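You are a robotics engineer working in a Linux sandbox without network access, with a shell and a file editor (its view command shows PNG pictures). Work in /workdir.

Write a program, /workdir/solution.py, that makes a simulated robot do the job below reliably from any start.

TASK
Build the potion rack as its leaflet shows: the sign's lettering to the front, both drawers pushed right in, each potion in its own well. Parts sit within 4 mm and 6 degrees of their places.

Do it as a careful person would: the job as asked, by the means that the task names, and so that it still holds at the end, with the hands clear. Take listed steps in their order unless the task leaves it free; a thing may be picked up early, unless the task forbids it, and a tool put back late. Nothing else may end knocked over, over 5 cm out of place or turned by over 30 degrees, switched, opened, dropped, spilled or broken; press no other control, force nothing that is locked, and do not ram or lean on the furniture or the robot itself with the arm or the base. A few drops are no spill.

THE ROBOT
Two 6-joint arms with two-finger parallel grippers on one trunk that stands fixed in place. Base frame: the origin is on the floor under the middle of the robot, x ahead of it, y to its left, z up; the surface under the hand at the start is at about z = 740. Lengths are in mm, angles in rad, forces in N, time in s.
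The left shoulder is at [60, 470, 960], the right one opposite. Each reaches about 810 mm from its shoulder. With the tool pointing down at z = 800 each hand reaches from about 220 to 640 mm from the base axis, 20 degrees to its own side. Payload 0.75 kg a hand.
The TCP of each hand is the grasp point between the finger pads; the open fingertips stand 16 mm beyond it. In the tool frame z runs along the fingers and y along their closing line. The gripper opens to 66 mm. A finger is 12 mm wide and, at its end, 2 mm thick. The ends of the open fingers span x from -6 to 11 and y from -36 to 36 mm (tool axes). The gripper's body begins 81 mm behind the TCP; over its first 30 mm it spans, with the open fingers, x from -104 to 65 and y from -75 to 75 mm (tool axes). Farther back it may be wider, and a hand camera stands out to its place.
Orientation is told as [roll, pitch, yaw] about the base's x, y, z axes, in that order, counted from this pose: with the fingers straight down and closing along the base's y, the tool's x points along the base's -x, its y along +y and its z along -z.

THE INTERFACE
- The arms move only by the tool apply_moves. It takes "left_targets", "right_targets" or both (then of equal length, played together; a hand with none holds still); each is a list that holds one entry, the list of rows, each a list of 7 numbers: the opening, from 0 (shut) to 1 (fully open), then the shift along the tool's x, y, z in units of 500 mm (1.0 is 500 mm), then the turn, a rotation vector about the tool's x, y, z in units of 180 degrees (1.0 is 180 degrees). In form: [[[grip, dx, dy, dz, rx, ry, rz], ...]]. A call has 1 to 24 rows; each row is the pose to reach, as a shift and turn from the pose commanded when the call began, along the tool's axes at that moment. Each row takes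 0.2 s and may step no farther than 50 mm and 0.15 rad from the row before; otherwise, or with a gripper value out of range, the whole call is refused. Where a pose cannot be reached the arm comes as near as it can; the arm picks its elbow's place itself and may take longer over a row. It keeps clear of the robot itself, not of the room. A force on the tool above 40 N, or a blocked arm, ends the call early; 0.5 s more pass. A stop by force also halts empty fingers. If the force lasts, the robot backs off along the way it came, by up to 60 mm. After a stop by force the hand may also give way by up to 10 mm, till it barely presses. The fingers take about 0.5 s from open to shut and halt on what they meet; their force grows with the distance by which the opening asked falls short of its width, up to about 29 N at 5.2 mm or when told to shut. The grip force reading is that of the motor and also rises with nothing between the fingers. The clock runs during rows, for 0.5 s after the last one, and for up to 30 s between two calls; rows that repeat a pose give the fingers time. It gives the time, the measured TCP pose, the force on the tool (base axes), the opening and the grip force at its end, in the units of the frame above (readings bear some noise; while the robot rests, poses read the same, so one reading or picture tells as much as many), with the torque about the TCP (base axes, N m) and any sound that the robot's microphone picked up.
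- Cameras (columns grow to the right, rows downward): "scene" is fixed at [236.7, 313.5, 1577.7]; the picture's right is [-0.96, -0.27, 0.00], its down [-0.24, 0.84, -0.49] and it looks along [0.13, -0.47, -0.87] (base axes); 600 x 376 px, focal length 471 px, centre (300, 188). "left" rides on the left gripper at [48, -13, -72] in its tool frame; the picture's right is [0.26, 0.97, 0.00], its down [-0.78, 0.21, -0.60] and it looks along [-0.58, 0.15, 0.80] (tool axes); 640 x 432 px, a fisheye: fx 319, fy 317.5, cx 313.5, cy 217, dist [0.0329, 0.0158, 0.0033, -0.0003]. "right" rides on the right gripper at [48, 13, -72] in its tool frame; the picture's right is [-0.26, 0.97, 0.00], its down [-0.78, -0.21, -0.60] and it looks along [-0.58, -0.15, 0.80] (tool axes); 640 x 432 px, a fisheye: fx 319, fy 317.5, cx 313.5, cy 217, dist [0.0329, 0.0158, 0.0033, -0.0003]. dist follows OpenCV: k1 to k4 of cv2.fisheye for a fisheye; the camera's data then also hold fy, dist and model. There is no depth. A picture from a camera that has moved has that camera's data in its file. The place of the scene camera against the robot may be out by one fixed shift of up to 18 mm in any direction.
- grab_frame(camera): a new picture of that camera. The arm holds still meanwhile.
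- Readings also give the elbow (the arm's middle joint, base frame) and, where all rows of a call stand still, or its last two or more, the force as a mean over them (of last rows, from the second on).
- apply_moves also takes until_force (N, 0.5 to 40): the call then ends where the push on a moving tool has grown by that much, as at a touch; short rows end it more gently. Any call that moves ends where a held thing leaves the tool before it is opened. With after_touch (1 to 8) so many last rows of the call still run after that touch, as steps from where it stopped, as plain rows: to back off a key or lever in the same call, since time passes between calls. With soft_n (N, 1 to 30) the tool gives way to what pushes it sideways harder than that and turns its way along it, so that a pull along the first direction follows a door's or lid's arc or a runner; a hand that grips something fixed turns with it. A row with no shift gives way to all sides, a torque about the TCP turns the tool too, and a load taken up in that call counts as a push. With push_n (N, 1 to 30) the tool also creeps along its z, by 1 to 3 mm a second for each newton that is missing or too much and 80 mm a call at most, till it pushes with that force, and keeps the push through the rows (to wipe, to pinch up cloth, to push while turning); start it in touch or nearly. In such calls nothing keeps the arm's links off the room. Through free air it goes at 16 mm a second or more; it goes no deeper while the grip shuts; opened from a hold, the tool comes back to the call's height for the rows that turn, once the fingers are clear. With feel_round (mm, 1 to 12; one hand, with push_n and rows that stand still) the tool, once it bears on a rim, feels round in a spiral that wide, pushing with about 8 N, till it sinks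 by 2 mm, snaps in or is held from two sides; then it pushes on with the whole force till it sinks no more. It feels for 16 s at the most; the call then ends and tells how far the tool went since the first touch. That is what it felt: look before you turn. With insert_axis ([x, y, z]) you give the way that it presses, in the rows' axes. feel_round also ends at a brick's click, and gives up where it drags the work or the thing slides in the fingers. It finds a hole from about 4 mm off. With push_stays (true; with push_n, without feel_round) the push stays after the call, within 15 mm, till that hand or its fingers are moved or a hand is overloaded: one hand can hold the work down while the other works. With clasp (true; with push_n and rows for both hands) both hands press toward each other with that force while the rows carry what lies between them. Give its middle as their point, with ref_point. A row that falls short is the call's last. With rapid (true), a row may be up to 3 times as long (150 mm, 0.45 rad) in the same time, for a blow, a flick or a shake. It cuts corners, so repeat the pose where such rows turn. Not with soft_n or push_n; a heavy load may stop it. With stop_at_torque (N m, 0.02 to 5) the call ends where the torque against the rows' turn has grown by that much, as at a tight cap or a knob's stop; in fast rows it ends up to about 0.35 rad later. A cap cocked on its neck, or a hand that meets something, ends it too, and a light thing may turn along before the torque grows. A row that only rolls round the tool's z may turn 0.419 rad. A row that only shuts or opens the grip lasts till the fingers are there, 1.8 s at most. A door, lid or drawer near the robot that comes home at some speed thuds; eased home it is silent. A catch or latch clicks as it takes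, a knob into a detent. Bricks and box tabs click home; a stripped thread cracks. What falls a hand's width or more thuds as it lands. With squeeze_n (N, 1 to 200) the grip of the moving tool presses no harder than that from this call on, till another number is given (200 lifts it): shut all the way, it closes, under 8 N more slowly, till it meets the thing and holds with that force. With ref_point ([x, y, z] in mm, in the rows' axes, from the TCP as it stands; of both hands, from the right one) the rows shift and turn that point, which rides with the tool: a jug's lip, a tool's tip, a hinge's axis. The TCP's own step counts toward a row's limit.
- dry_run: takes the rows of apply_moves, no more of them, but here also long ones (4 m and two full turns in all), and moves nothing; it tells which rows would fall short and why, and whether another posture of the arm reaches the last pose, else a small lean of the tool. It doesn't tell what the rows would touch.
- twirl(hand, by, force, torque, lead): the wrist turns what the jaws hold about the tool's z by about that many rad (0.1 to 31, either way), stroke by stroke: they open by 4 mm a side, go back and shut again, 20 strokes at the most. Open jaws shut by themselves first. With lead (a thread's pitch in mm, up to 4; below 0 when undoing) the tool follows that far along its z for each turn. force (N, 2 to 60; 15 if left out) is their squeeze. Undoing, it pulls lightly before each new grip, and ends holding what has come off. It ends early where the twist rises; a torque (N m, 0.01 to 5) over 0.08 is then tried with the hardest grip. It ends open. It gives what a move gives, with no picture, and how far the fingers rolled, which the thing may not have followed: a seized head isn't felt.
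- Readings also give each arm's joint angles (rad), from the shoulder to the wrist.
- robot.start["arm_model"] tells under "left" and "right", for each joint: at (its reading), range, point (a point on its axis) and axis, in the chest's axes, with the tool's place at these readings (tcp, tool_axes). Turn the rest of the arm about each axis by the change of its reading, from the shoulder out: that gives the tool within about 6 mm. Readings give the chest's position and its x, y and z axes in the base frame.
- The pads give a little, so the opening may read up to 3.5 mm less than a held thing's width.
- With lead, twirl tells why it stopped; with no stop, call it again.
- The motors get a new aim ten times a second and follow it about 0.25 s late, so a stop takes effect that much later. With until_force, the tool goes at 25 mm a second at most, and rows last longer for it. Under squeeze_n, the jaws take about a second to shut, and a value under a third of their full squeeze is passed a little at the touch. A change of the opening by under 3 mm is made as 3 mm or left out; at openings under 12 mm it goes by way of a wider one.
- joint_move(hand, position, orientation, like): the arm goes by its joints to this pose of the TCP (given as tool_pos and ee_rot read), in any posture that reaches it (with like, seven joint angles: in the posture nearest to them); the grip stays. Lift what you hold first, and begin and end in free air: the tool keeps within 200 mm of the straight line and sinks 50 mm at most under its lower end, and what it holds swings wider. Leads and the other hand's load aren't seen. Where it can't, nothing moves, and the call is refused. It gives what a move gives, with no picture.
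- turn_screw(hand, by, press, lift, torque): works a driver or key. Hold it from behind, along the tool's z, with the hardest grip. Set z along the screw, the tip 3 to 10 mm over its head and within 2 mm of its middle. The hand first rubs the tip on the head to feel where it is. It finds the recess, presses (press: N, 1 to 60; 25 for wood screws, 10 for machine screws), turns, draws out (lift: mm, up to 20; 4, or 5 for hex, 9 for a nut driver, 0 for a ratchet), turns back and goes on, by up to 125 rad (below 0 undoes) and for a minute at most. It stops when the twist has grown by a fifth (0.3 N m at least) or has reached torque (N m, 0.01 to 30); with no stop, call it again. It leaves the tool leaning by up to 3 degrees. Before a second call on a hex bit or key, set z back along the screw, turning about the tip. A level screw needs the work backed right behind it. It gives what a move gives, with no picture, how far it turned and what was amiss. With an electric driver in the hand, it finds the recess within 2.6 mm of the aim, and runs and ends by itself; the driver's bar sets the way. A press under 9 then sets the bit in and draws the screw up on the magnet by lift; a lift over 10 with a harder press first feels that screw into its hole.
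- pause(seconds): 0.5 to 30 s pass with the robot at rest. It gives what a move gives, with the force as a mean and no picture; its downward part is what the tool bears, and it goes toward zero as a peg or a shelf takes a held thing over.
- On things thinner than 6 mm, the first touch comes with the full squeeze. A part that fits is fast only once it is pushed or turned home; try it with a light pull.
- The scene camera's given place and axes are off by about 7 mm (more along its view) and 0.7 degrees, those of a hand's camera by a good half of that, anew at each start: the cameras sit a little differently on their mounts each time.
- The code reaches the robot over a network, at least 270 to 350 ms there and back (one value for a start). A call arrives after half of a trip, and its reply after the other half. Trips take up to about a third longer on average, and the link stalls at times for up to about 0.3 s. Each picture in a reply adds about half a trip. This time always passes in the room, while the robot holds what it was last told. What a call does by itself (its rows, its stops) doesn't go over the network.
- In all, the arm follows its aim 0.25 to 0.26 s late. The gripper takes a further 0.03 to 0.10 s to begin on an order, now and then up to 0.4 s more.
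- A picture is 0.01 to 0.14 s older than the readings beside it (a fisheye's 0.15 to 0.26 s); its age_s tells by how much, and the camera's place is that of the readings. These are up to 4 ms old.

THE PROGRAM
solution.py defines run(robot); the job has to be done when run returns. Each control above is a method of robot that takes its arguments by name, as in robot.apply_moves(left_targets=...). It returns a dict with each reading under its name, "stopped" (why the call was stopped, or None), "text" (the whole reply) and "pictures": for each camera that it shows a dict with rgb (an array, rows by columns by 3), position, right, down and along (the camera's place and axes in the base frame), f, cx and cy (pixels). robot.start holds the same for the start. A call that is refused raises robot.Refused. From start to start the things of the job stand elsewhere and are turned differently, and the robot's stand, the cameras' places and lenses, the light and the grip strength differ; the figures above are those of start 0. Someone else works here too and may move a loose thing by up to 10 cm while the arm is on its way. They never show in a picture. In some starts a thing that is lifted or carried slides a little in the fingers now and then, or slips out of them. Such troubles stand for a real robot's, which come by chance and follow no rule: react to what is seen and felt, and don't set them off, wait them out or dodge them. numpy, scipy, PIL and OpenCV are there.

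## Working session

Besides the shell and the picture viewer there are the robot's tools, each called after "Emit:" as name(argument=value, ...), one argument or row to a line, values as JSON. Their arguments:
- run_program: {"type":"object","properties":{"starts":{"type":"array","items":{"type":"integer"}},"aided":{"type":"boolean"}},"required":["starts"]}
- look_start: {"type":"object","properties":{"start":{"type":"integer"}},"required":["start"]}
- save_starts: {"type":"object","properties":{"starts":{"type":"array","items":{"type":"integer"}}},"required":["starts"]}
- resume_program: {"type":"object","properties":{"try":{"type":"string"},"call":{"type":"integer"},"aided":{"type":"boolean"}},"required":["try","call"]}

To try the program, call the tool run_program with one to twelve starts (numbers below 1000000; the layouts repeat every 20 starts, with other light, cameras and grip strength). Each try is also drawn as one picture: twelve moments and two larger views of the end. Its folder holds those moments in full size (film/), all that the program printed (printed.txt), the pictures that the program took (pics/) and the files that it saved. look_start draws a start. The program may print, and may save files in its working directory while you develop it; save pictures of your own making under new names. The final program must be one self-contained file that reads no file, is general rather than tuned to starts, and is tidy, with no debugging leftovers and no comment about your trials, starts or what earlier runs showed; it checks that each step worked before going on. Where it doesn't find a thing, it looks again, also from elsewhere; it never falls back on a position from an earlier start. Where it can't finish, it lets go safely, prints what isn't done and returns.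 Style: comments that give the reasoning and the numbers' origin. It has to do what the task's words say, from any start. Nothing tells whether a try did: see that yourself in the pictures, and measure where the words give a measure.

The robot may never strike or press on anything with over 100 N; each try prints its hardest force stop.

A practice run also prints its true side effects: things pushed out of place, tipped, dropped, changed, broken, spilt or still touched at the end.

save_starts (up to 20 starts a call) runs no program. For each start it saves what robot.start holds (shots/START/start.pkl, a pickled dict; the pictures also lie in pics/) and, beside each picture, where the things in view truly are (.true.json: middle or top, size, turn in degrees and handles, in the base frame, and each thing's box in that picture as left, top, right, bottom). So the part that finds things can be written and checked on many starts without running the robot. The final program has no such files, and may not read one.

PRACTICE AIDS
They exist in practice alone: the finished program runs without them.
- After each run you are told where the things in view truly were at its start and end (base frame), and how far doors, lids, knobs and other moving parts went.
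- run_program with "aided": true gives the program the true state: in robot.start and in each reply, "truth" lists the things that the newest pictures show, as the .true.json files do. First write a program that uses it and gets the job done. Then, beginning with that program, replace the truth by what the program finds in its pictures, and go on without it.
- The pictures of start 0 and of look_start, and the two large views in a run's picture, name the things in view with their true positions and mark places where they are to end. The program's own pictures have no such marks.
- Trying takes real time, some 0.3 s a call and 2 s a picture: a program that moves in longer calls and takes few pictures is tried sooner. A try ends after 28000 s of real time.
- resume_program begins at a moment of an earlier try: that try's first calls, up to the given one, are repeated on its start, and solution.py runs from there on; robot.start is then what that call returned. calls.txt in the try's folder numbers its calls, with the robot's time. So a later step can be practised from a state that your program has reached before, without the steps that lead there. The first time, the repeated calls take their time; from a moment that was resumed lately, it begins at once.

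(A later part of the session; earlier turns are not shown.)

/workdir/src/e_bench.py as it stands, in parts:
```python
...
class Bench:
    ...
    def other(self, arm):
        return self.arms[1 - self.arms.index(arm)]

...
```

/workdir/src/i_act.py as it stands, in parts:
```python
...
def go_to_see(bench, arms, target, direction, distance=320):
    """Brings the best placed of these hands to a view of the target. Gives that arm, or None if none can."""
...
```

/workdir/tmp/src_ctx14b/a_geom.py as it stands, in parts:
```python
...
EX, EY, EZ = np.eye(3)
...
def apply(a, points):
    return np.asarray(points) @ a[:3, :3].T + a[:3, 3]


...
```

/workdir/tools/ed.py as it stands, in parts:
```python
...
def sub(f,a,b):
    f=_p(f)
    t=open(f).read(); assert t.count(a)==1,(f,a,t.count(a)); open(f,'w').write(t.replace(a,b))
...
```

```bash
cd /workdir && cat src/i_act.py && grep -n "hand_sign" src/*.py && cat exp/dragx.py exp/t1.py exp/back.py
```

```text
from h_places import *

# ----------------------------------------------------------------------------
# Taking a part, passing it on and setting it down
# ----------------------------------------------------------------------------


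def travel(bench, arm, tool):
    """Brings the hand to a true pose along a path that clears everything."""
    arm.resync()
    path = plan_path(bench, arm, arm.error.joints_for(tool))
    if path is None:
        raise NoWay(f"no free path for the {arm.name} arm")
    arm.trim[:] = 0
    arm.play(path)


def park(bench, arm):
    """High and off to its own side, out of the other arm's way."""
    parked = pose(arm.kinematics.shoulder + (250, -20 * arm.kinematics.hand_sign, 60), FINGERS_DOWN)
    if apart(arm.hand.pose, parked)[0] > 60:
        travel(bench, arm, parked)


def viewpoint(bench, arm, target, direction, distance):
    """The rating and the tool's pose for a view of the target from about that direction and distance."""
    random = np.random.default_rng(0)
    strays = random.normal(0, 0.25, (60, 3)) * np.linspace(0, 1.5, 60)[:, None]
    directions = unit(unit(np.asarray(direction, float)) + strays)
    cameras = []
    for along in directions:
        right = unit(np.cross(along, (0.1, 1, 0)))
        camera = pose(target - along * distance, np.column_stack([right, np.cross(along, right), along]))
        cameras += [camera @ turn(EZ, roll) for roll in range(0, 360, 20)]
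    # The fingers fill the lower half of the picture, so the target is put 15 degrees above the middle.
    tools = np.array(cameras) @ turn(EX, -15) @ inv(arm.camera.local)
    flaws = posture_flaw(arm, tools) + 10 * (1 - np.array(cameras)[:, :3, 2] @ directions[0])
    for k in np.argsort(flaws)[:40]:
        if flaws[k] < np.inf and room_at(bench, arm, arm.error.joints_for(tools[k])) > 22:
            return flaws[k], tools[k]
    return np.inf, None


def go_to_see(bench, arms, target, direction, distance=320):
    """Brings the best placed of these hands to a view of the target. Gives that arm, or None if none can."""
    arms = [arm for arm in arms if not arm.held] or arms
    try:
        if len(arms) == 1:
            park(bench, bench.other(arms[0]))  # it may stand just where this one would look from
        _, tool, arm = cheapest([(*viewpoint(bench, arm, target, direction, distance), arm) for arm in arms])
        if tool is None:
            return None
        park(bench, bench.other(arm))
        arm.opening = 0 if arm.held else OPENING
        travel(bench, arm, tool)
    except NoWay:
        return None
    return arm


def sight(bench, arm, part):
    bench.look(arm, part)
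    if bench.astray:
        raise Mishap(f"the {arm.name} hand's camera doesn't see the rack where it was")
    for other in bench.parts:
        if other.doubtful and (other is part or other.place):
            raise Mishap(f"the {other.name} isn't where it was")


def close_on(bench, part, hold):
    """Comes at the part along the fingers, checking its place twice on the way, and shuts them on it."""
    arm, grasp = hold.arm, hold.grasp

    def tool(back):
        return part.pose @ hold.twin @ grasp.tool @ hold.skew @ shift(z=-back)

    arm.opening = grasp.wide
    part.failures[arm, grasp] += 1  # until it has worked
    planned = tool(0)
    travel(bench, arm, tool(STAND_OFF))
    for _ in range(2):
        sight(bench, arm, part)
        moved_off = max(np.divide(apart(planned, tool(0)), (8, 8))) > 1
        if part.parent is None and (moved_off or any(other.doubtful for other in bench.parts)):
            raise Mishap(f"things have moved, so the grasp of the {part.name} has to be planned anew")
        if part.support[0] < 10:
            raise Mishap(f"the {arm.name} hand's camera can't see the {part.name}")
        arm.settle(tool(NEAR_OFF), 1.5, 1.0, 3)
    arm.move(tool(0), 8)
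    if apart(arm.hand.pose, tool(0))[0] < 6:
        arm.settle(tool(0), 1.5, 1.0, 2)
        arm.grip(0)
    if not grasp.fits(arm.width):
        arm.grip(min(arm.width + 6, grasp.wide))
        arm.move(arm.hand.pose @ shift(z=-STAND_OFF), 10)
        raise Mishap(f"the fingers missed the {part.name}")
    part.failures[arm, grasp] -= 1


def hold_fast(part, hold):
    """The pads square the part up. What the hand missed its aim by in their plane remains."""
    arm, pinch = hold.arm, hold.grasp.tool @ shift(*PINCH)
    arm.held, arm.grasp = part, hold.grasp
    missed = to_twist(inv(part.pose @ hold.twin @ pinch) @ arm.hand.pose @ shift(*PINCH)) * (1, 0, 1, 0, 1, 0)
    part.attach(arm.hand, pinch @ from_twist(missed) @ shift(*-PINCH), PINCH)
    part.leave_place()


def has_slid(arm):
    """Whether the part has left its grasp by more than the plan's clearances allow. If so, notes the real grasp."""
    grasp, real = arm.grasp, inv(arm.held.local)
    if max(np.divide(apart(grasp.tool, real), (4, 5))) < 1:
        return False
    arm.grasp = Grasp(real, grasp.width, grasp.flaw, grasp.seating_flaw)
    return True


def let_go(arm):
    """Opens the fingers a little and draws them back the way they came."""
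    part, where = arm.held, arm.held.pose
    arm.held = None
    if part.parent is arm.hand:
        part.lay(where, 1.5, 2)
    arm.grip(arm.grasp.loose)
    arm.move(arm.hand.pose @ shift(z=-STAND_OFF), 10)


def pick_up(bench, part, hold):
    arm = hold.arm
    park(bench, bench.other(arm))
    close_on(bench, part, hold)
    part.origin = part.pose @ hold.twin
    hold_fast(part, hold)
    arm.move(shift(z=LIFT) @ arm.hand.pose, 8)
    sight(bench, arm, part)


def hand_over(bench, part, giver, taker, meeting):
    travel(bench, giver, meeting @ inv(part.local))
    sight(bench, giver, part)
    part.doubt = part.doubt + spread(3, 1, shift(*part.shape.middle))  # the two hands' errors differ by about so much
    close_on(bench, part, taker)
    hold_fast(part, taker)
    let_go(giver)
    sight(bench, taker.arm, part)
    park(bench, giver)


def put_down(bench, arm, spot):
    part = arm.held
    travel(bench, arm, shift(z=LIFT) @ spot @ inv(part.local))
    sight(bench, arm, part)
    arm.move(shift(z=6) @ spot @ inv(part.local), 10)
    postures = arm.line(spot @ inv(part.local), 2)
    arm.play(postures)
    arm.play(postures[-1:], force=-2 * EZ)
    let_go(arm)
    part.lay(shift(z=spot[2, 3] - part.pose[2, 3]) @ part.pose, 2, 3)
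    sight(bench, arm, part)


def lay_aside(bench, arm):
    """Sets a held part down at a free spot, upright or else flat; if its grasp allows neither, where it came from."""
    part = arm.held
    flat = sorted(RESTS, key=lambda rest: np.ptp(apply(rest, part.shape.corners)[:, 2]))[:2]
    for rest in RESTS[:part.kind in STANDS_ALONE] + flat:
        for spot in itertools.islice(free_spots(bench, part, rest), 60):
            for hold in pickups(bench, part, spot, [(arm, arm.grasp)]):
                return put_down(bench, arm, spot @ hold.twin)
    travel(bench, arm, shift(z=LIFT) @ part.origin @ inv(part.local))
    lower_to_touch(arm)
    part.doubtful = True


def board_has_moved(bench, arm):
    """Tells it from a picture by a hand that has stood still since its last one."""
    before = arm.hand.pose
    fit = bench.fit(arm, bench.view(arm))
    seems_moved = apart(before, arm.hand.pose)[0] > 1.5
    fit.restore(fit.priors)
    return seems_moved or fit.misses(bench.plinth, 0.5)


def drag_clear(bench, part):
    """Drags a part that no grasp gets at into the open, by the shut fingertips on its top. False if there's no way.

    A part that snags takes the board along, so the other hand looks at that after every centimetre.
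    """
    arm, tool, drag = plan_drag(bench, part)
    if arm is None:
        return False
    side = arm.kinematics.hand_sign
    watcher = go_to_see(bench, [bench.other(arm)], apply(bench.plinth.pose, (0, 90 * side, 30)), (0.4, -0.7 * side, -1), 380)
    if watcher:
        bench.look(watcher)
    else:
        park(bench, bench.other(arm))
    arm.opening, planned = PEEP, part.pose
    travel(bench, arm, shift(z=STAND_OFF) @ tool)
    sight(bench, arm, part)
    arm.grip(0)
    tool = shift(*(part.pose - planned)[:3, 3]) @ tool
    arm.settle(shift(z=8) @ tool, 1.5, 1.0, 3)
    arm.play(arm.line(tool, 3))
    # A dragging hand lags by about 8 mm. The shoulder's friction lightens the push on a way outward, and adds to it
    # on a way inward.
    push = -(6 + 3 * unit(drag) @ unit((tool[:3, 3] - arm.kinematics.shoulder) * (1, 1, 0))) * EZ
    arm.play([arm.q] * 3, force=push)
    postures, snagged = arm.line(shift(*drag + 8 * unit(drag)) @ tool, 3.3), False
    while postures and not snagged:
        arm.play(postures[:3], force=push)
        postures, snagged = postures[3:], bool(watcher) and board_has_moved(bench, watcher)
    part.drags.append((apply(part.pose, part.shape.middle), drag, 10 + snagged * np.linalg.norm(drag)))
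    part.lay(shift(*(arm.hand.pose - tool)[:2, 3]) @ part.pose, 8, 8)
    part.doubtful, bench.astray = True, snagged or not watcher
    arm.move(shift(z=STAND_OFF) @ arm.hand.pose, 10)
    return True


def lower_to_touch(arm):
    """Lowers a held part, however it sits in the fingers, until it bears on something, and lets go."""
    try:
        arm.move(shift(z=BOARD_LEVEL - arm.hand.pose[2, 3]) @ arm.hand.pose, 4, until_force=8)
    except Mishap:
        pass  # that was the touch
    let_go(arm)
src/a_geom.py:108:        self.hand_sign = np.sign(model["axis"][0][2])  # the left arm is the right one's mirror image
src/a_geom.py:113:        sign = self.hand_sign
src/a_geom.py:147:        sign = self.hand_sign
src/b_shapes.py:249:def palm_solids(hand_sign):
src/b_shapes.py:254:            box((26, 66), about(13 * hand_sign, 26), (-98, -70), "black")]
src/d_arm.py:81:        effect[0, 2] = self.kinematics.hand_sign
src/d_arm.py:112:        self.hand = Body(name + " hand", np.eye(4), Shape([], palm_solids(self.kinematics.hand_sign)))
src/f_plan.py:26:def hand_shape(hand_sign, opening):
src/f_plan.py:28:    return Shape([], fingers + palm_solids(hand_sign))
src/f_plan.py:124:    shape, flaw = hand_shape(arm.kinematics.hand_sign, opening), 0.0
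src/f_plan.py:144:    moving = [(hand_shape(arm.kinematics.hand_sign, int(max(arm.opening, arm.width))), tool)]
src/g_route.py:187:    hands = [hand_shape(hold.arm.kinematics.hand_sign, hold.grasp.wide) for hold in (giver, taker)]
src/g_route.py:192:    across = unit(given[:3, 2] - taken[:3, 2]) * giver.arm.kinematics.hand_sign
src/h_places.py:36:        outward = unit(EX + arm.kinematics.hand_sign * EY)
src/i_act.py:20:    parked = pose(arm.kinematics.shoulder + (250, -20 * arm.kinematics.hand_sign, 60), FINGERS_DOWN)
src/i_act.py:192:    side = arm.kinematics.hand_sign
src/m_job.py:62:    views += look_at_rack(bench, [arm], apply(part.pose, part.shape.middle), arm.kinematics.hand_sign)
RESUME='/workdir/runs/051_start539/state305.pkl'
def draglog(b,arm,part,q,drag,tool,push):
    d=unit(drag);lag=(arm.error.true_pose(q)-arm.hand.pose)[:3,3]
    b.picture(arm);T={t['name']:t for t in DEV['truth']}
    s=' '.join(f"{k.split()[-1]}{np.array(T[k]['centre'])}{T[k]['yaw']:.0f}" for k in T if k in ('potions sign','potion rack board'))
    log(f'   drag{DEV["calls"]} {drag} push{push:.0f} give{arm.give(d):.2f} gone{(arm.hand.pose-tool)[:3,3]@d:.1f} lag{lag@d:.1f} z{lag[2]:.1f} F{arm.force} Fd{arm.force@d:.1f} {s}')
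_si=settle_in
def settle_in(p,pl):
    _si(p,pl);print(pl.title,'settled');raise RuntimeError('CAP')
RESUME='/workdir/runs/038_start329/state80.pkl'
def HOOK(b,steps): del steps[1:]
DROPS=collections.Counter({'sign':1,'side':1})
AREA={'sign':((105,122),(-230,-60),(15,70)),'divider':((85,120),(90,170),(20,50)),'side':((95,120),(120,300),(20,30))}
_travel=travel
def travel(b,arm,tool):
    part=arm.held
    if 'rng' not in DEV: DEV['rng']=np.random.default_rng(int(abs(sum(b.robot.start['left_tool_pos'])*1000)))
    r=DEV['rng']
    if part and DROPS[part.name]>0 and part.pose[2,2]>0.9 and arm.grasp.width<10:
        arm.resync()
        for _ in range(60):
            W=b.plinth.pose@shift(*[r.uniform(*a) for a in AREA[part.name]])@turn(EZ,r.normal(0,6))@turn(EY,8*(part.name=='sign'))@pose(axes=part.pose[:3,:3])
            T=W@inv(part.local)
            if posture_flaw(arm,T[None])[0]<np.inf and room_at(b,arm,arm.error.joints_for(T))>4 and (path:=plan_path(b,arm,arm.error.joints_for(T))):
                DROPS[part.name]-=1;arm.trim[:]=0
                arm.play(path);print('DROP',part.name,'at',tw(inv(b.plinth.pose)@part.pose))
                arm.grip(min(arm.grasp.width+14,66))
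                raise Mishap('dropped')
    return _travel(b,arm,tool)
announce('find_leaflet',lambda b:'')
def build(bench,steps):
    find_missing(bench,find_rack(bench))
    for step in steps[:1]+steps[4:5]:
        turns=0
        while places:=[p for p in step if not p.part]:
            turns+=1
            try:
                if turns>30: raise Stuck('too many')
                take_stock(bench);advance(bench,places)
            except Mishap as e:
                print(e)
            except Stuck as e:
                print('SKIP',places[0].title,e);withdraw(bench);bench.missing.clear();bench.vain_efforts=0;break
_plan_drag=plan_drag
def plan_drag(b,p):
    r=_plan_drag(b,p);print('drag',p.name,'at',apply(inv(b.plinth.pose)@p.pose,p.shape.middle).round(),'by',r[2]);return r
```

```bash
cd /workdir && cat src/e_bench.py && sed -n 100,175p src/g_route.py
```

```text
from d_arm import *

# ----------------------------------------------------------------------------
# What stands on the bench, and looking at it
# ----------------------------------------------------------------------------

SHAPES = {"side": Shape(side_solids()), "divider": Shape(divider_solids()), "tread": Shape(tread_solids()),
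          "sign": Shape(sign_solids()), "drawer": Shape(drawer_solids()), "plinth": Shape(plinth_solids()),
          "board": Shape(*board_solids()), "surroundings": Shape([], surroundings_solids()),
          "ground": Shape([], ground_solids()), "stand": Shape([], stand_solids()),
          "unexplored": Shape([], unexplored_solids()), "leaflet": Shape([], leaflet_solids(450)),
          "leaflet's range": Shape([], leaflet_solids(960)),
          **{name: Shape(potion_solids(name), spacing=2.2) for name in COLOURS if "potion" in name}}
BOARD_LEVEL = 749.0  # the task gives the bench as 740 high; the board and the mat under it add 9 mm
THERE = 0.45  # a part that is where it seems matches a larger share of its edge points than this
UNSWUNG = 0.62  # seen edge on, a plate that has swung round in the fingers still matches half of them
# In the order of the search: what is found no longer misleads it, so the most striking parts come first.
KIT = ("red potion", "yellow potion", "green potion", "blue potion", "drawer", "drawer", "side", "side", "divider",
       "sign", "tread", "tread")


class Part(Body):
    """A part of the kit. drift is how far it may stray between two looks, as a covariance."""

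    def __init__(self, name):
        super().__init__(name, np.eye(4), SHAPES[name])
        self.kind = name.split()[-1]
        self.drift = self.place = self.origin = None
        self.support, self.doubtful, self.unswung = (0, 0.0), False, UNSWUNG
        self.failures = collections.Counter()  # by arm and grasp, and by arm and way
        self.drags = []  # its middle before each one, the shift that was meant, and how far round there that is futile

    def lay(self, where, mm, degrees):
        """It lies on something level, so its height and tilt are known best."""
        level = inv(where) @ shift(*apply(where, self.shape.middle))
        self.put(where, None, spread((mm, mm, mm / 3), (degrees / 3, degrees / 3, degrees), level))
        self.drift = spread((0.25, 0.25, 0.05), (0.1, 0.1, 0.25), level)

    def relabel(self, twin):
        """Takes as its frame another one in which it looks the same."""
        self.local, effect = self.local @ twin, twist_map(inv(twin))
        self.origin = None if self.origin is None else self.origin @ twin
        self.doubt, self.drift = effect @ self.doubt @ effect.T, effect @ self.drift @ effect.T

    def keep_to_place(self):
        """A part that has been built in can only be within its play; that makes it a landmark, too."""
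        home, play = self.place.plinth.pose @ self.place.local, self.place.play
        stray = np.clip(to_twist(inv(home) @ self.pose), -play, play)
        self.put(home @ from_twist(stray), None, np.diag(play / 2.5) ** 2)

    def leave_place(self):
        if self.place:
            self.place.part = self.place = None

    def attach(self, hand, tool, pinch):
        """Between flat pads it turns easily, slides seldom, and can hardly tilt."""
        self.local, self.parent, self.unswung = inv(tool), hand, UNSWUNG
        self.doubt = spread((1, 0.5, 0.7), (1.5, 2.5, 1.5), tool @ shift(*pinch))
        self.drift = spread((0.3, 0.2, 0.15), (0.4, 3, 0.4), tool @ shift(*pinch))


class Bench:
    def __init__(self, robot):
        self.robot = robot
        self.arms = [Arm(robot, "left"), Arm(robot, "right")]
        self.casts, self.last_view, self.vain_efforts = {}, None, 0
        self.astray = False  # whether the hands' bearings on the rack are in doubt
        # The plinth is the anchor: all other poses, the hands' too, are measured against it.
        # Until it has been seen, it only marks the middle of the arms' reach.
        self.plinth = Body("plinth", shift(480, 0, BOARD_LEVEL), SHAPES["plinth"])
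        self.board = Body("board", np.eye(4), SHAPES["board"], self.plinth)
        self.surroundings = Body("surroundings", np.eye(4), SHAPES["surroundings"], self.plinth)
        self.unexplored = Body("unexplored", np.eye(4), SHAPES["unexplored"], self.plinth)
        # The leaflet's foot is 15 to 100 mm behind the board. It is only measured if a part has fallen near it.
        self.leaflet = Body("leaflet", shift(140, 0, -9), SHAPES["leaflet's range"], self.plinth)
        self.parts, self.missing = [], [Part(name) for name in KIT]

    def other(self, arm):
        return self.arms[1 - self.arms.index(arm)]

    def obstacles(self, but=None):
        """A missing part may still be where it was last seen."""
        unsure = {self.unexplored if part.drift is None else part for part in self.missing}
        return [body for body in [*self.things, *unsure, self.surroundings, self.leaflet, self.stand] if body is not but]

    @property
    def stand(self):
        left, right = (arm.kinematics.shoulder + arm.error.state[12:15] for arm in self.arms)
        return Body("stand", pose((left + right) / 2, rot(EZ * (right - left)[0] / (left - right)[1])), SHAPES["stand"])

    @property
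    def things(self):
        return [self.board, self.plinth, *self.parts]

    @property
    def landmarks(self):
        return [self.board, self.plinth, *(part for part in self.parts if part.place)]

    @property
    def bodies(self):
        return self.things + [body for arm in self.arms for body in arm.bodies]

    def fit_mount(self, arm, picture):
        """Fits the camera's place on the hand to the fingers' outlines. Gives the share of them that match, and it.

        It is up to 14 mm out along its view, and a crease can pass for an outline, so the fit begins all along that.
        """
        given, tries = arm.camera.local, []
        for along in np.linspace(-13, 13, 27):
            arm.camera.local, arm.camera.doubt = given @ shift(z=along), spread((2.8, 2.8, 2), 0.3)
            fit = Fit([View(picture, arm.camera)], arm.fingers, arm.fingers).run()
            tries.append((fit.support(*arm.fingers)[1], arm.camera.local))
        arm.camera.local, arm.camera.doubt = given, None
        return best_rated(tries)

    def calibrate_camera(self, arm, picture):
        """True outlines match by 0.97 or more, creases by up to 0.94. If dark things lie behind the fingers, they
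        are moved across the picture for another try. Gives the picture of the hand as it stands in the end."""
        tries = [self.fit_mount(arm, picture)]
        for opening in 52, 38:
            if best_rated(tries)[0] < 0.955:
                arm.grip(opening)
                picture = self.picture(arm)
                tries.append(self.fit_mount(arm, picture))
        arm.camera.local = best_rated(tries)[1]
        return picture

    def picture(self, arm):
        return self.robot.grab_frame(camera=arm.name)["pictures"][arm.name]

    def view(self, arm, picture=None):
        return View(picture or self.picture(arm), arm.camera, self.casts.get(arm, np.zeros(3)))

    def fit(self, arm, view):
        """Fits the hand, the board (loose by 1 mm against the plinth) and all parts to a picture of that hand."""
        self.board.local, self.board.doubt = np.eye(4), spread((0.7, 0.7, 0), (0, 0, 0.3))
        arm.hand.local, arm.hand.doubt = arm.error.true_pose(arm.q), arm.error.doubt_at(arm.q)
        fit = Fit([view], self.bodies, self.things).run(balance=True)
        arm.hand.doubt = None
        return fit

    def keep(self, arm, fit):
        arm.error.learn(arm.q, arm.hand.local, fit.doubt_of(arm.hand))
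        self.casts[arm] = fit.views[0].cast
        for part in self.parts:
            part.doubt = fit.doubt_of(part) + part.drift
            if part.place:
                part.keep_to_place()

    def look(self, arm, part=None, picture=None):
        """Takes a picture, learns from it, and marks the parts that should show in it and don't.

        The given part is the one that matters now; it is also sought a little way from where it was.
        """
        view = self.view(arm, picture)
        fit = self.fit(arm, view)
        count, share = fit.support(*self.landmarks)
        if count >= 15 and share < 0.7:
            fit.restore(fit.priors)
            arm.error.unsettle(arm.q)
            fit = max(fit, self.fit(arm, view), key=lambda one: one.support(*self.landmarks)[1])
            fit.restore(fit.results)
        if part and fit.misses(part, 0.75):
            fit = self._seek_near(arm, view, fit, part)
        self.astray = part is not None and count >= 30 and fit.support(*self.landmarks)[1] < 0.35
        if self.astray:
            fit.restore(fit.priors)
        else:
            self.keep(arm, fit)
        for other in self.parts:
            if other is part:
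                may_swing = part is arm.held and part.kind != "potion"
                part.doubtful, part.support = fit.misses(part, part.unswung if may_swing else THERE), fit.support(part)
            elif not (other.parent or self.astray) and fit.misses(other, *((0.15, 60) if other.place else (0.3, 25))):
                other.doubtful = True
        to_camera = twist_map(inv(arm.camera.local))
        self.last_view = view.freeze(arm.fingers, to_camera @ fit.doubt_of(arm.hand) @ to_camera.T + spread(0.7, 0.1))
        return self.last_view

    def _seek_near(self, arm, view, fit, part):
        """Tries poses up to a centimetre off, and gives the fit anew if one is clearly better."""
        if part.parent is arm.hand:
            slack = spread((3, 0, 3), 0, inv(part.local))  # only along the pads
        else:
            slack = spread(3, 3, shift(*part.shape.middle))
        doubt, wider = part.doubt, 6 * part.drift + slack
        part.local = fit.priors[fit.unknowns.index(part)]
        count, share = refit(part, [view], self.bodies, wider, wider, 4)
        found = part.local
        part.doubt = doubt
        fit.restore(fit.results)
        if share < max(fit.support(part)[1] + 0.15, 0.6) or merit(count, share) < max(merit(*fit.support(part)), 0) + 4:
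            return fit
        part.local, part.doubt = found, part.drift + slack / 9
        return self.fit(arm, view)

    def in_vain(self, reason):
        """Searches and last resorts draw at random, so one that comes to nothing is worth a few more goes."""
        self.vain_efforts += 1
        raise (Mishap if self.vain_efforts < 4 else Stuck)(reason)

    def lose(self, part):
        self.parts.remove(part)
        self.missing.append(part)
        part.doubtful = False
        part.leave_place()

    def regain(self, part):
        self.missing.remove(part)
        self.parts.append(part)
        if flaws[side, k] >= best.flaw:
            break
        if gets_round(part.shape, grasp, skews[k]):
            raised_tools = shift(z=1.5) @ passing[k, :3]  # the soft arm may rest its fingertips on what is under them
            flaw = flaws[side, k] + crowding(arm, grasp.wide, raised_tools, obstacles)
            if flaw < best.flaw and can_shut(arm, grasp, raised_tools[0], obstacles):
                best = Hold(flaw, arm, grasp, twins[k], skew=skews[k])
    return best if best.arm else None


def possible_drags(bench, part):
    """The shifts by which a low part can slide. It rides up a slope of 2.5 in 6, but not up a step or out of a slot."""
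    def room(drag):
        """With the part 3 mm up, what it lies on doesn't count. If it leans, it may come down flat on the way."""
        return np.array([[gap(part.shape, where, body.shape, body.pose) for body in bench.obstacles(part)]
                         for where in (shift(*drag + 3 * EZ) @ part.pose, shift(*drag[:2], 3) @ flat)])

    def lowest(where):
        return apply(where, part.shape.corners)[:, 2].min()

    middle, up = apply(part.pose, part.shape.middle), part.pose[:3, np.abs(part.pose[2, :3]).argmax()]
    flat = pose(middle, rot(np.cross(up, EZ) / up[2])) @ shift(*-middle) @ part.pose
    flat = shift(z=max(lowest(part.pose), BOARD_LEVEL) - lowest(flat)) @ flat
    needed = np.minimum(room(0 * EX), 2) - 1.5
    is_loose = lowest(part.pose) < BOARD_LEVEL + PLINTH_TOP + 5 and needed[0].min() > -6
    for angle in range(0, 360 * bool(is_loose), 30):
        drag, step = 0 * EX, 6 * rot(EZ * angle * DEG) @ EX
        for mm in range(6, 121, 6):
            drag = next((ahead for up in (0, 1.2, 2.5) if (room(ahead := drag + step + up * EZ) > needed).all()), None)
            if drag is None:
                break
            if mm in (18, 36, 66, 120):
                yield drag


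def useful_drags(bench, part):
    """First the drags to where a usual grasp gets at the part, then to where an awkward one does, the shortest
    first. The rest follow if they bring it nearer to a shoulder, since most of all it is reach that is lacking."""
    def remoteness(drag):
        return min(np.linalg.norm(middle + drag - arm.kinematics.shoulder) for arm in bench.arms)

    middle = apply(part.pose, part.shape.middle)
    futile = [unit(drag) for start, drag, radius in part.drags if np.linalg.norm(start - middle) < radius]
    drags = [drag for drag in sorted(possible_drags(bench, part), key=np.linalg.norm)
             if all(unit(drag) @ direction < 0.8 for direction in futile)]
    options = [(holds[0].flaw + np.linalg.norm(drag) / 5, drag) for drag in drags
               if (holds := pickups(bench, part, shift(*drag) @ part.pose))]
    yield from (drag for _, drag in sorted(options, key=lambda option: option[0]))
    yield from (drag for drag in drags if awkward_pickup(bench, part, shift(*drag) @ part.pose, 8000))
    yield from (drag for drag in sorted(drags, key=remoteness) if remoteness(drag) < remoteness(0) - 5)


def plan_drag(bench, part):
    """An arm, its tool's pose on top of the part, and the drag; or three times None.

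    The part is touched at its middle or ahead of it, so that it follows straight.
    """
    obstacles, best = bench.obstacles(part), (np.inf, None, None)
    for drag in useful_drags(bench, part):
        steps = STAND_OFF * EZ, *np.linspace(4 * EZ, drag + 4 * EZ, 4)
        for ahead in 0, 35, 70:
            above = apply(part.pose, part.shape.wires.mean(0)) + ahead * unit(drag) + 200 * EZ
            depth = part.shape.cast(apply(inv(part.pose), above), -part.pose[2:3, :3])[0][0]
            tilts = RANDOM.uniform(-0.85, 0.85, (120 * (depth < np.inf), 3)) * (1, 1, 0)
            for arm, tilt, yaw in itertools.product(bench.arms, tilts, range(0, 360, 30)):
                tool = pose(above - depth * EZ, rot(tilt) @ rot(EZ * yaw * DEG) @ FINGERS_DOWN) @ shift(*-FINGERTIPS)
                tools = np.array([shift(*step) @ tool for step in steps])
                flaw = posture_flaw(arm, tools).max() + 10 * tilt @ tilt + ahead / 50
                if flaw < best[0]:
                    flaw += crowding(arm, 0, tools, obstacles) + crowding(arm, PEEP, tools[:1], obstacles)
                    best = cheapest([best, (flaw, arm, tool)])
        if best[1]:
            return *best[1:], drag
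    return None, None, None
```

```bash
cd /workdir && cat > tmp/e16a.py <<'EOF'
from ed import *
sub('src/i_act.py','''    side = arm.kinematics.hand_sign
    watcher = go_to_see(bench, [bench.other(arm)], apply(bench.plinth.pose, (0, 90 * side, 30)), (0.4, -0.7 * side, -1), 380)
''','''    far_side = arm.kinematics.hand_sign * EY
    watcher = go_to_see(bench, [bench.other(arm)], apply(bench.plinth.pose, 90 * far_side + 30 * EZ),
                        0.4 * EX - 0.7 * far_side - EZ, 380)
''')
EOF
./py tmp/e16a.py; cat exp/dev.py | head -120; cat tmp/bf.sh; grep -n "drags" tmp/*.py exp/*.py | grep -v "^tmp/e1\|^tmp/solution" | head
```

```text
import pickle, time, traceback, builtins, sys, os
np.set_printoptions(precision=1,suppress=True,linewidth=200)
LOG=open('log.txt','w')
def log(*a): builtins.print(*a,file=LOG,flush=True)
def print(*a): builtins.print(f'[{DEV["calls"]}]',*a);log(f'[{DEV["calls"]}] !!',*a)
def P(x,y,z,r=0,p=0,w=0): return shift(x,y,z)@turn(EZ,w)@turn(EY,p)@turn(EX,r)@pose(axes=FINGERS_DOWN)
def tw(T): t=to_twist(T);return np.r_[t[:3],t[3:]/DEG]
def overlay(view,edges,scale=1.5):
    im=cv2.resize(np.clip(view.rgb[...,::-1],0,255).astype('u1'),None,fx=scale,fy=scale,interpolation=cv2.INTER_CUBIC)
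    if edges is not None and len(edges.owner):
        off=edges.offsets();pl,w,_=edges.match(off,0.8)
        for p,ww in zip(edges.pixels+off[:,None]*edges.across,w):
            cv2.circle(im,tuple(((p+.5)*scale*16-8).astype(int)),16,(255,255,0) if ww>0.45 else (255,0,255),-1,cv2.LINE_AA,4)
    return im[::-1,::-1].copy() if view.bend is not None else im
CAP=1500
DEV=dict(t0=time.time(),n=0,calls=0,truth=None,fit=None,P=None,seen={})
KIND={'stepped side':'side','drawer divider':'divider','bottle tread':'tread','herb drawer':'drawer','potions sign':'sign'}
def truthpose(t): return shift(t['centre'][0],t['centre'][1],t['foot_top_z'][0])@turn(EZ,t['yaw']+90)
def _truth(T):
    DEV['truth']=T
    for t in T:
        if t['name']=='potion rack plinth': DEV['P']=truthpose(t)
class Spy:
    def __init__(s,robot): s.robot=robot;s.start=robot.start;s.Refused=robot.Refused;_truth(robot.start.get('truth') or [])
    def __getattr__(s,name):
        def call(**k):
            try: r=getattr(s.robot,name)(**k)
            except s.Refused as e: print('REFUSED',name,e);raise
            DEV['calls']+=1;DEV['reply']=r
            if DEV['calls']>CAP or time.time()-DEV['t0']>2400: raise RuntimeError('CAP')
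            if r.get('truth'): _truth(r['truth'])
            if 'out of reach' in r.get('text',''): log('   SHORT',[l for l in r['text'].split('\n') if 'out of reach' in l])
            if r.get('stopped'): log('   STOPPED',DEV['calls'],r['stopped'])
            for l in r.get('text','').split('\n'):
                if 'sound' in l.lower() or 'heard' in l.lower(): log('   SOUND',DEV['calls'],l)
            return r
        return call
def after(cls,name,fn):
    old=getattr(cls,name)
    def new(self,*a,**k):
        r=old(self,*a,**k);fn(self,r,*a,**k);return r
    setattr(cls,name,new)
def announce(name,fn):
    old=globals()[name]
    def new(*a,**k):
        log(f'[{DEV["calls"]}] {name}',fn(*a,**k));return old(*a,**k)
    globals()[name]=new
def _note(self,r,reply):
    self.force=np.array(reply[self.name+'_wrist_force'])
    q=np.delete(reply[self.name+'_joint angles'],2)
    if np.abs(q-self.q).max()>0.05: print('POSTURE DIFFERS',q.tolist(),self.q.round(3).tolist())
after(Arm,'note',_note)
_keep=Bench.keep
def keep(self,arm,fit):
    DEV['fit']=fit
    for e in fit.edges: cv2.imwrite(f'fit{DEV["calls"]:04d}.jpg',overlay(e.view,e),[cv2.IMWRITE_JPEG_QUALITY,85])
    DEV['before']=arm.error.true_pose(arm.q);DEV['raw']={p:p.pose for p in self.parts};_keep(self,arm,fit)
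Bench.keep=keep
def terr(b,part):
    T=[t for t in DEV['truth'] or [] if KIND.get(t['name'],t['name'])==part.name]
    if not T or DEV['P'] is None: return ''
    c=apply(DEV['P']@inv(b.plinth.pose)@part.pose,part.shape.middle);t=min(T,key=lambda t:np.linalg.norm(t['centre']-c));return f' err{c-t["centre"]}'
def _look(self,ok,arm,part=None,picture=None):
    f=DEV['fit'];S=lambda *p:'%d,%.2f'%f.support(*p)
    s=f'   look{DEV["calls"]} {arm.name[0]} marks={S(*self.landmarks)} hand{tw(inv(DEV["before"])@arm.hand.pose)}'
    if part:
        s+=f' {part.name}={S(part)}'
        if part.parent is arm.hand: s+=f' w={arm.width} slid{np.array(apart(arm.grasp.tool,inv(part.local)))}'
        s+=f' at{tw(inv(self.plinth.pose)@part.pose)}'+terr(self,part)
    log(s,*[f'{p.name}:{S(p)}' for p in self.parts if p is not part and f.misses(p,0.5,15)],*['DOUBT:'+p.name for p in self.parts if p.doubtful])
after(Bench,'look',_look)
after(Seating,'lean',lambda self,r,*a,**k:log(f'      lean{DEV["calls"]} cmd{self.command} now{self.displacement} F{self.arm.force} depth {self.depth(self.displacement):.1f}'))
after(Seating,'run',lambda self,r:(log if r else print)('    seating',self.place.title,'->',r,self.displacement))
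_sweep=Seating.sweep
def sweep(self,*a): log('    sweep',a,self.displacement);return _sweep(self,*a)
Seating.sweep=sweep
def desc(h,where=None):
    g=h.grasp;s=f"{h.arm.name[0].upper()} {h.flaw:.1f} p{g.pinch.round()}"
    if where is not None:
        T=where@h.twin@g.tool;s+=f" z{(T[:3,2]*10).round()} cam{(T[:3,0]*10).round()} str{h.arm.kinematics.stretch(T):.0f}"
    return s.replace('. ',' ').replace('.]',']').replace('  ',' ')
announce('pick_up',lambda b,p,h:f'{p.name} {desc(h,p.pose)}')
announce('seat',lambda b,p,h,pl:f'{pl.title} {desc(h,pl.pose)} pivot{h.way.pivot} entry{h.way.entry}')
announce('hand_over',lambda b,p,g,t,m:f'{p.name} {m[:3,3]} {desc(t,m)}')
announce('put_down',lambda b,a,s:tw(s))
announce('push_drawer',lambda b,d,pl:pl.title)
announce('find_missing',lambda b,v=():[p.name for p in b.missing])
announce('settle_in',lambda p,pl:f'{pl.title} {tw(inv(pl.plinth.pose@pl.local)@p.pose)}')
announce('awkward_pickup',lambda b,p,*a:p.name)
announce('drag_clear',lambda b,p:p.name)
announce('lay_aside',lambda b,a:a.held.name)
announce('inspect',lambda b,pl:'')
announce('find_in_hand',lambda b,a:a.held.name)
_refit=refit
def refit(part,views,bodies,doubt,strays,count):
    t=time.time();a=part.pose;r=_refit(part,views,bodies,doubt,strays,count)
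    if count>4: log(f'   refit {part.name} {len(views)} views %d,%.2f moved{tw(inv(a)@part.pose)}{terr(DEV["bench"],part)} {time.time()-t:.0f}s'%r)
    return r
after(Bench,'view',lambda self,r,*a,**k:DEV.update(bench=self))
_seek=seek
def seek(b,s,p,*a):
    t=time.time();r=_seek(b,s,p,*a);log(f'   seek {p.name} {a} {r} {tw(inv(b.plinth.pose)@p.pose) if r else ""}{terr(b,p) if r else ""} {time.time()-t:.0f}s');return r
seek.__name__='seek'
_sits=sits
def sits(p,pl,**k):
    r=_sits(p,pl,**k);o=tw(inv(pl.plinth.pose@pl.local)@p.pose)
    if np.abs(o[:3]).max()<15: log('   sits',pl.title,r,o)
    return r
after(Fit,'run',lambda self,r,**k:DEV.update(last=self))
class Pk(pickle.Pickler):
    def persistent_id(s,o):
        if isinstance(o,(Spy,View)): return ('robot',0)
        if isinstance(o,Shape):
            for k,v in {**SHAPES,**FINGER_SHAPES}.items():
                if v is o: return ('shape',k)
    def reducer_override(s,o):
        if isinstance(o,type) and o.__module__==Bench.__module__ and o.__name__ in globals(): return eval,('__import__("builtins").CLASSES["%s"]'%o.__name__,)
        return NotImplemented
builtins.CLASSES=globals()
def checkpoint(b):
#!/bin/bash
# bf.sh kindsA a0 a1 kindsB b0 b1
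cd /workdir
OMP_NUM_THREADS=1 ./py tmp/backfuzz.py $1 $2 $3 > tmp/bf1.txt 2>&1 &
OMP_NUM_THREADS=1 ./py tmp/backfuzz.py $4 $5 $6 > tmp/bf2.txt 2>&1
wait; cat tmp/bf1.txt tmp/bf2.txt
tmp/d1.py:7:    print('  possible',[d.round().astype(int).tolist() for d in possible_drags(b,p)])
tmp/d3.py:5:for p in b.parts+b.missing: p.drags=[]
tmp/why.py:19:    print('   drags',len(list(useful_drags(b,p))))
tmp/why2.py:20:    print('   drags',[d.round().astype(int).tolist() for d in useful_drags(b,p)][:8])
```

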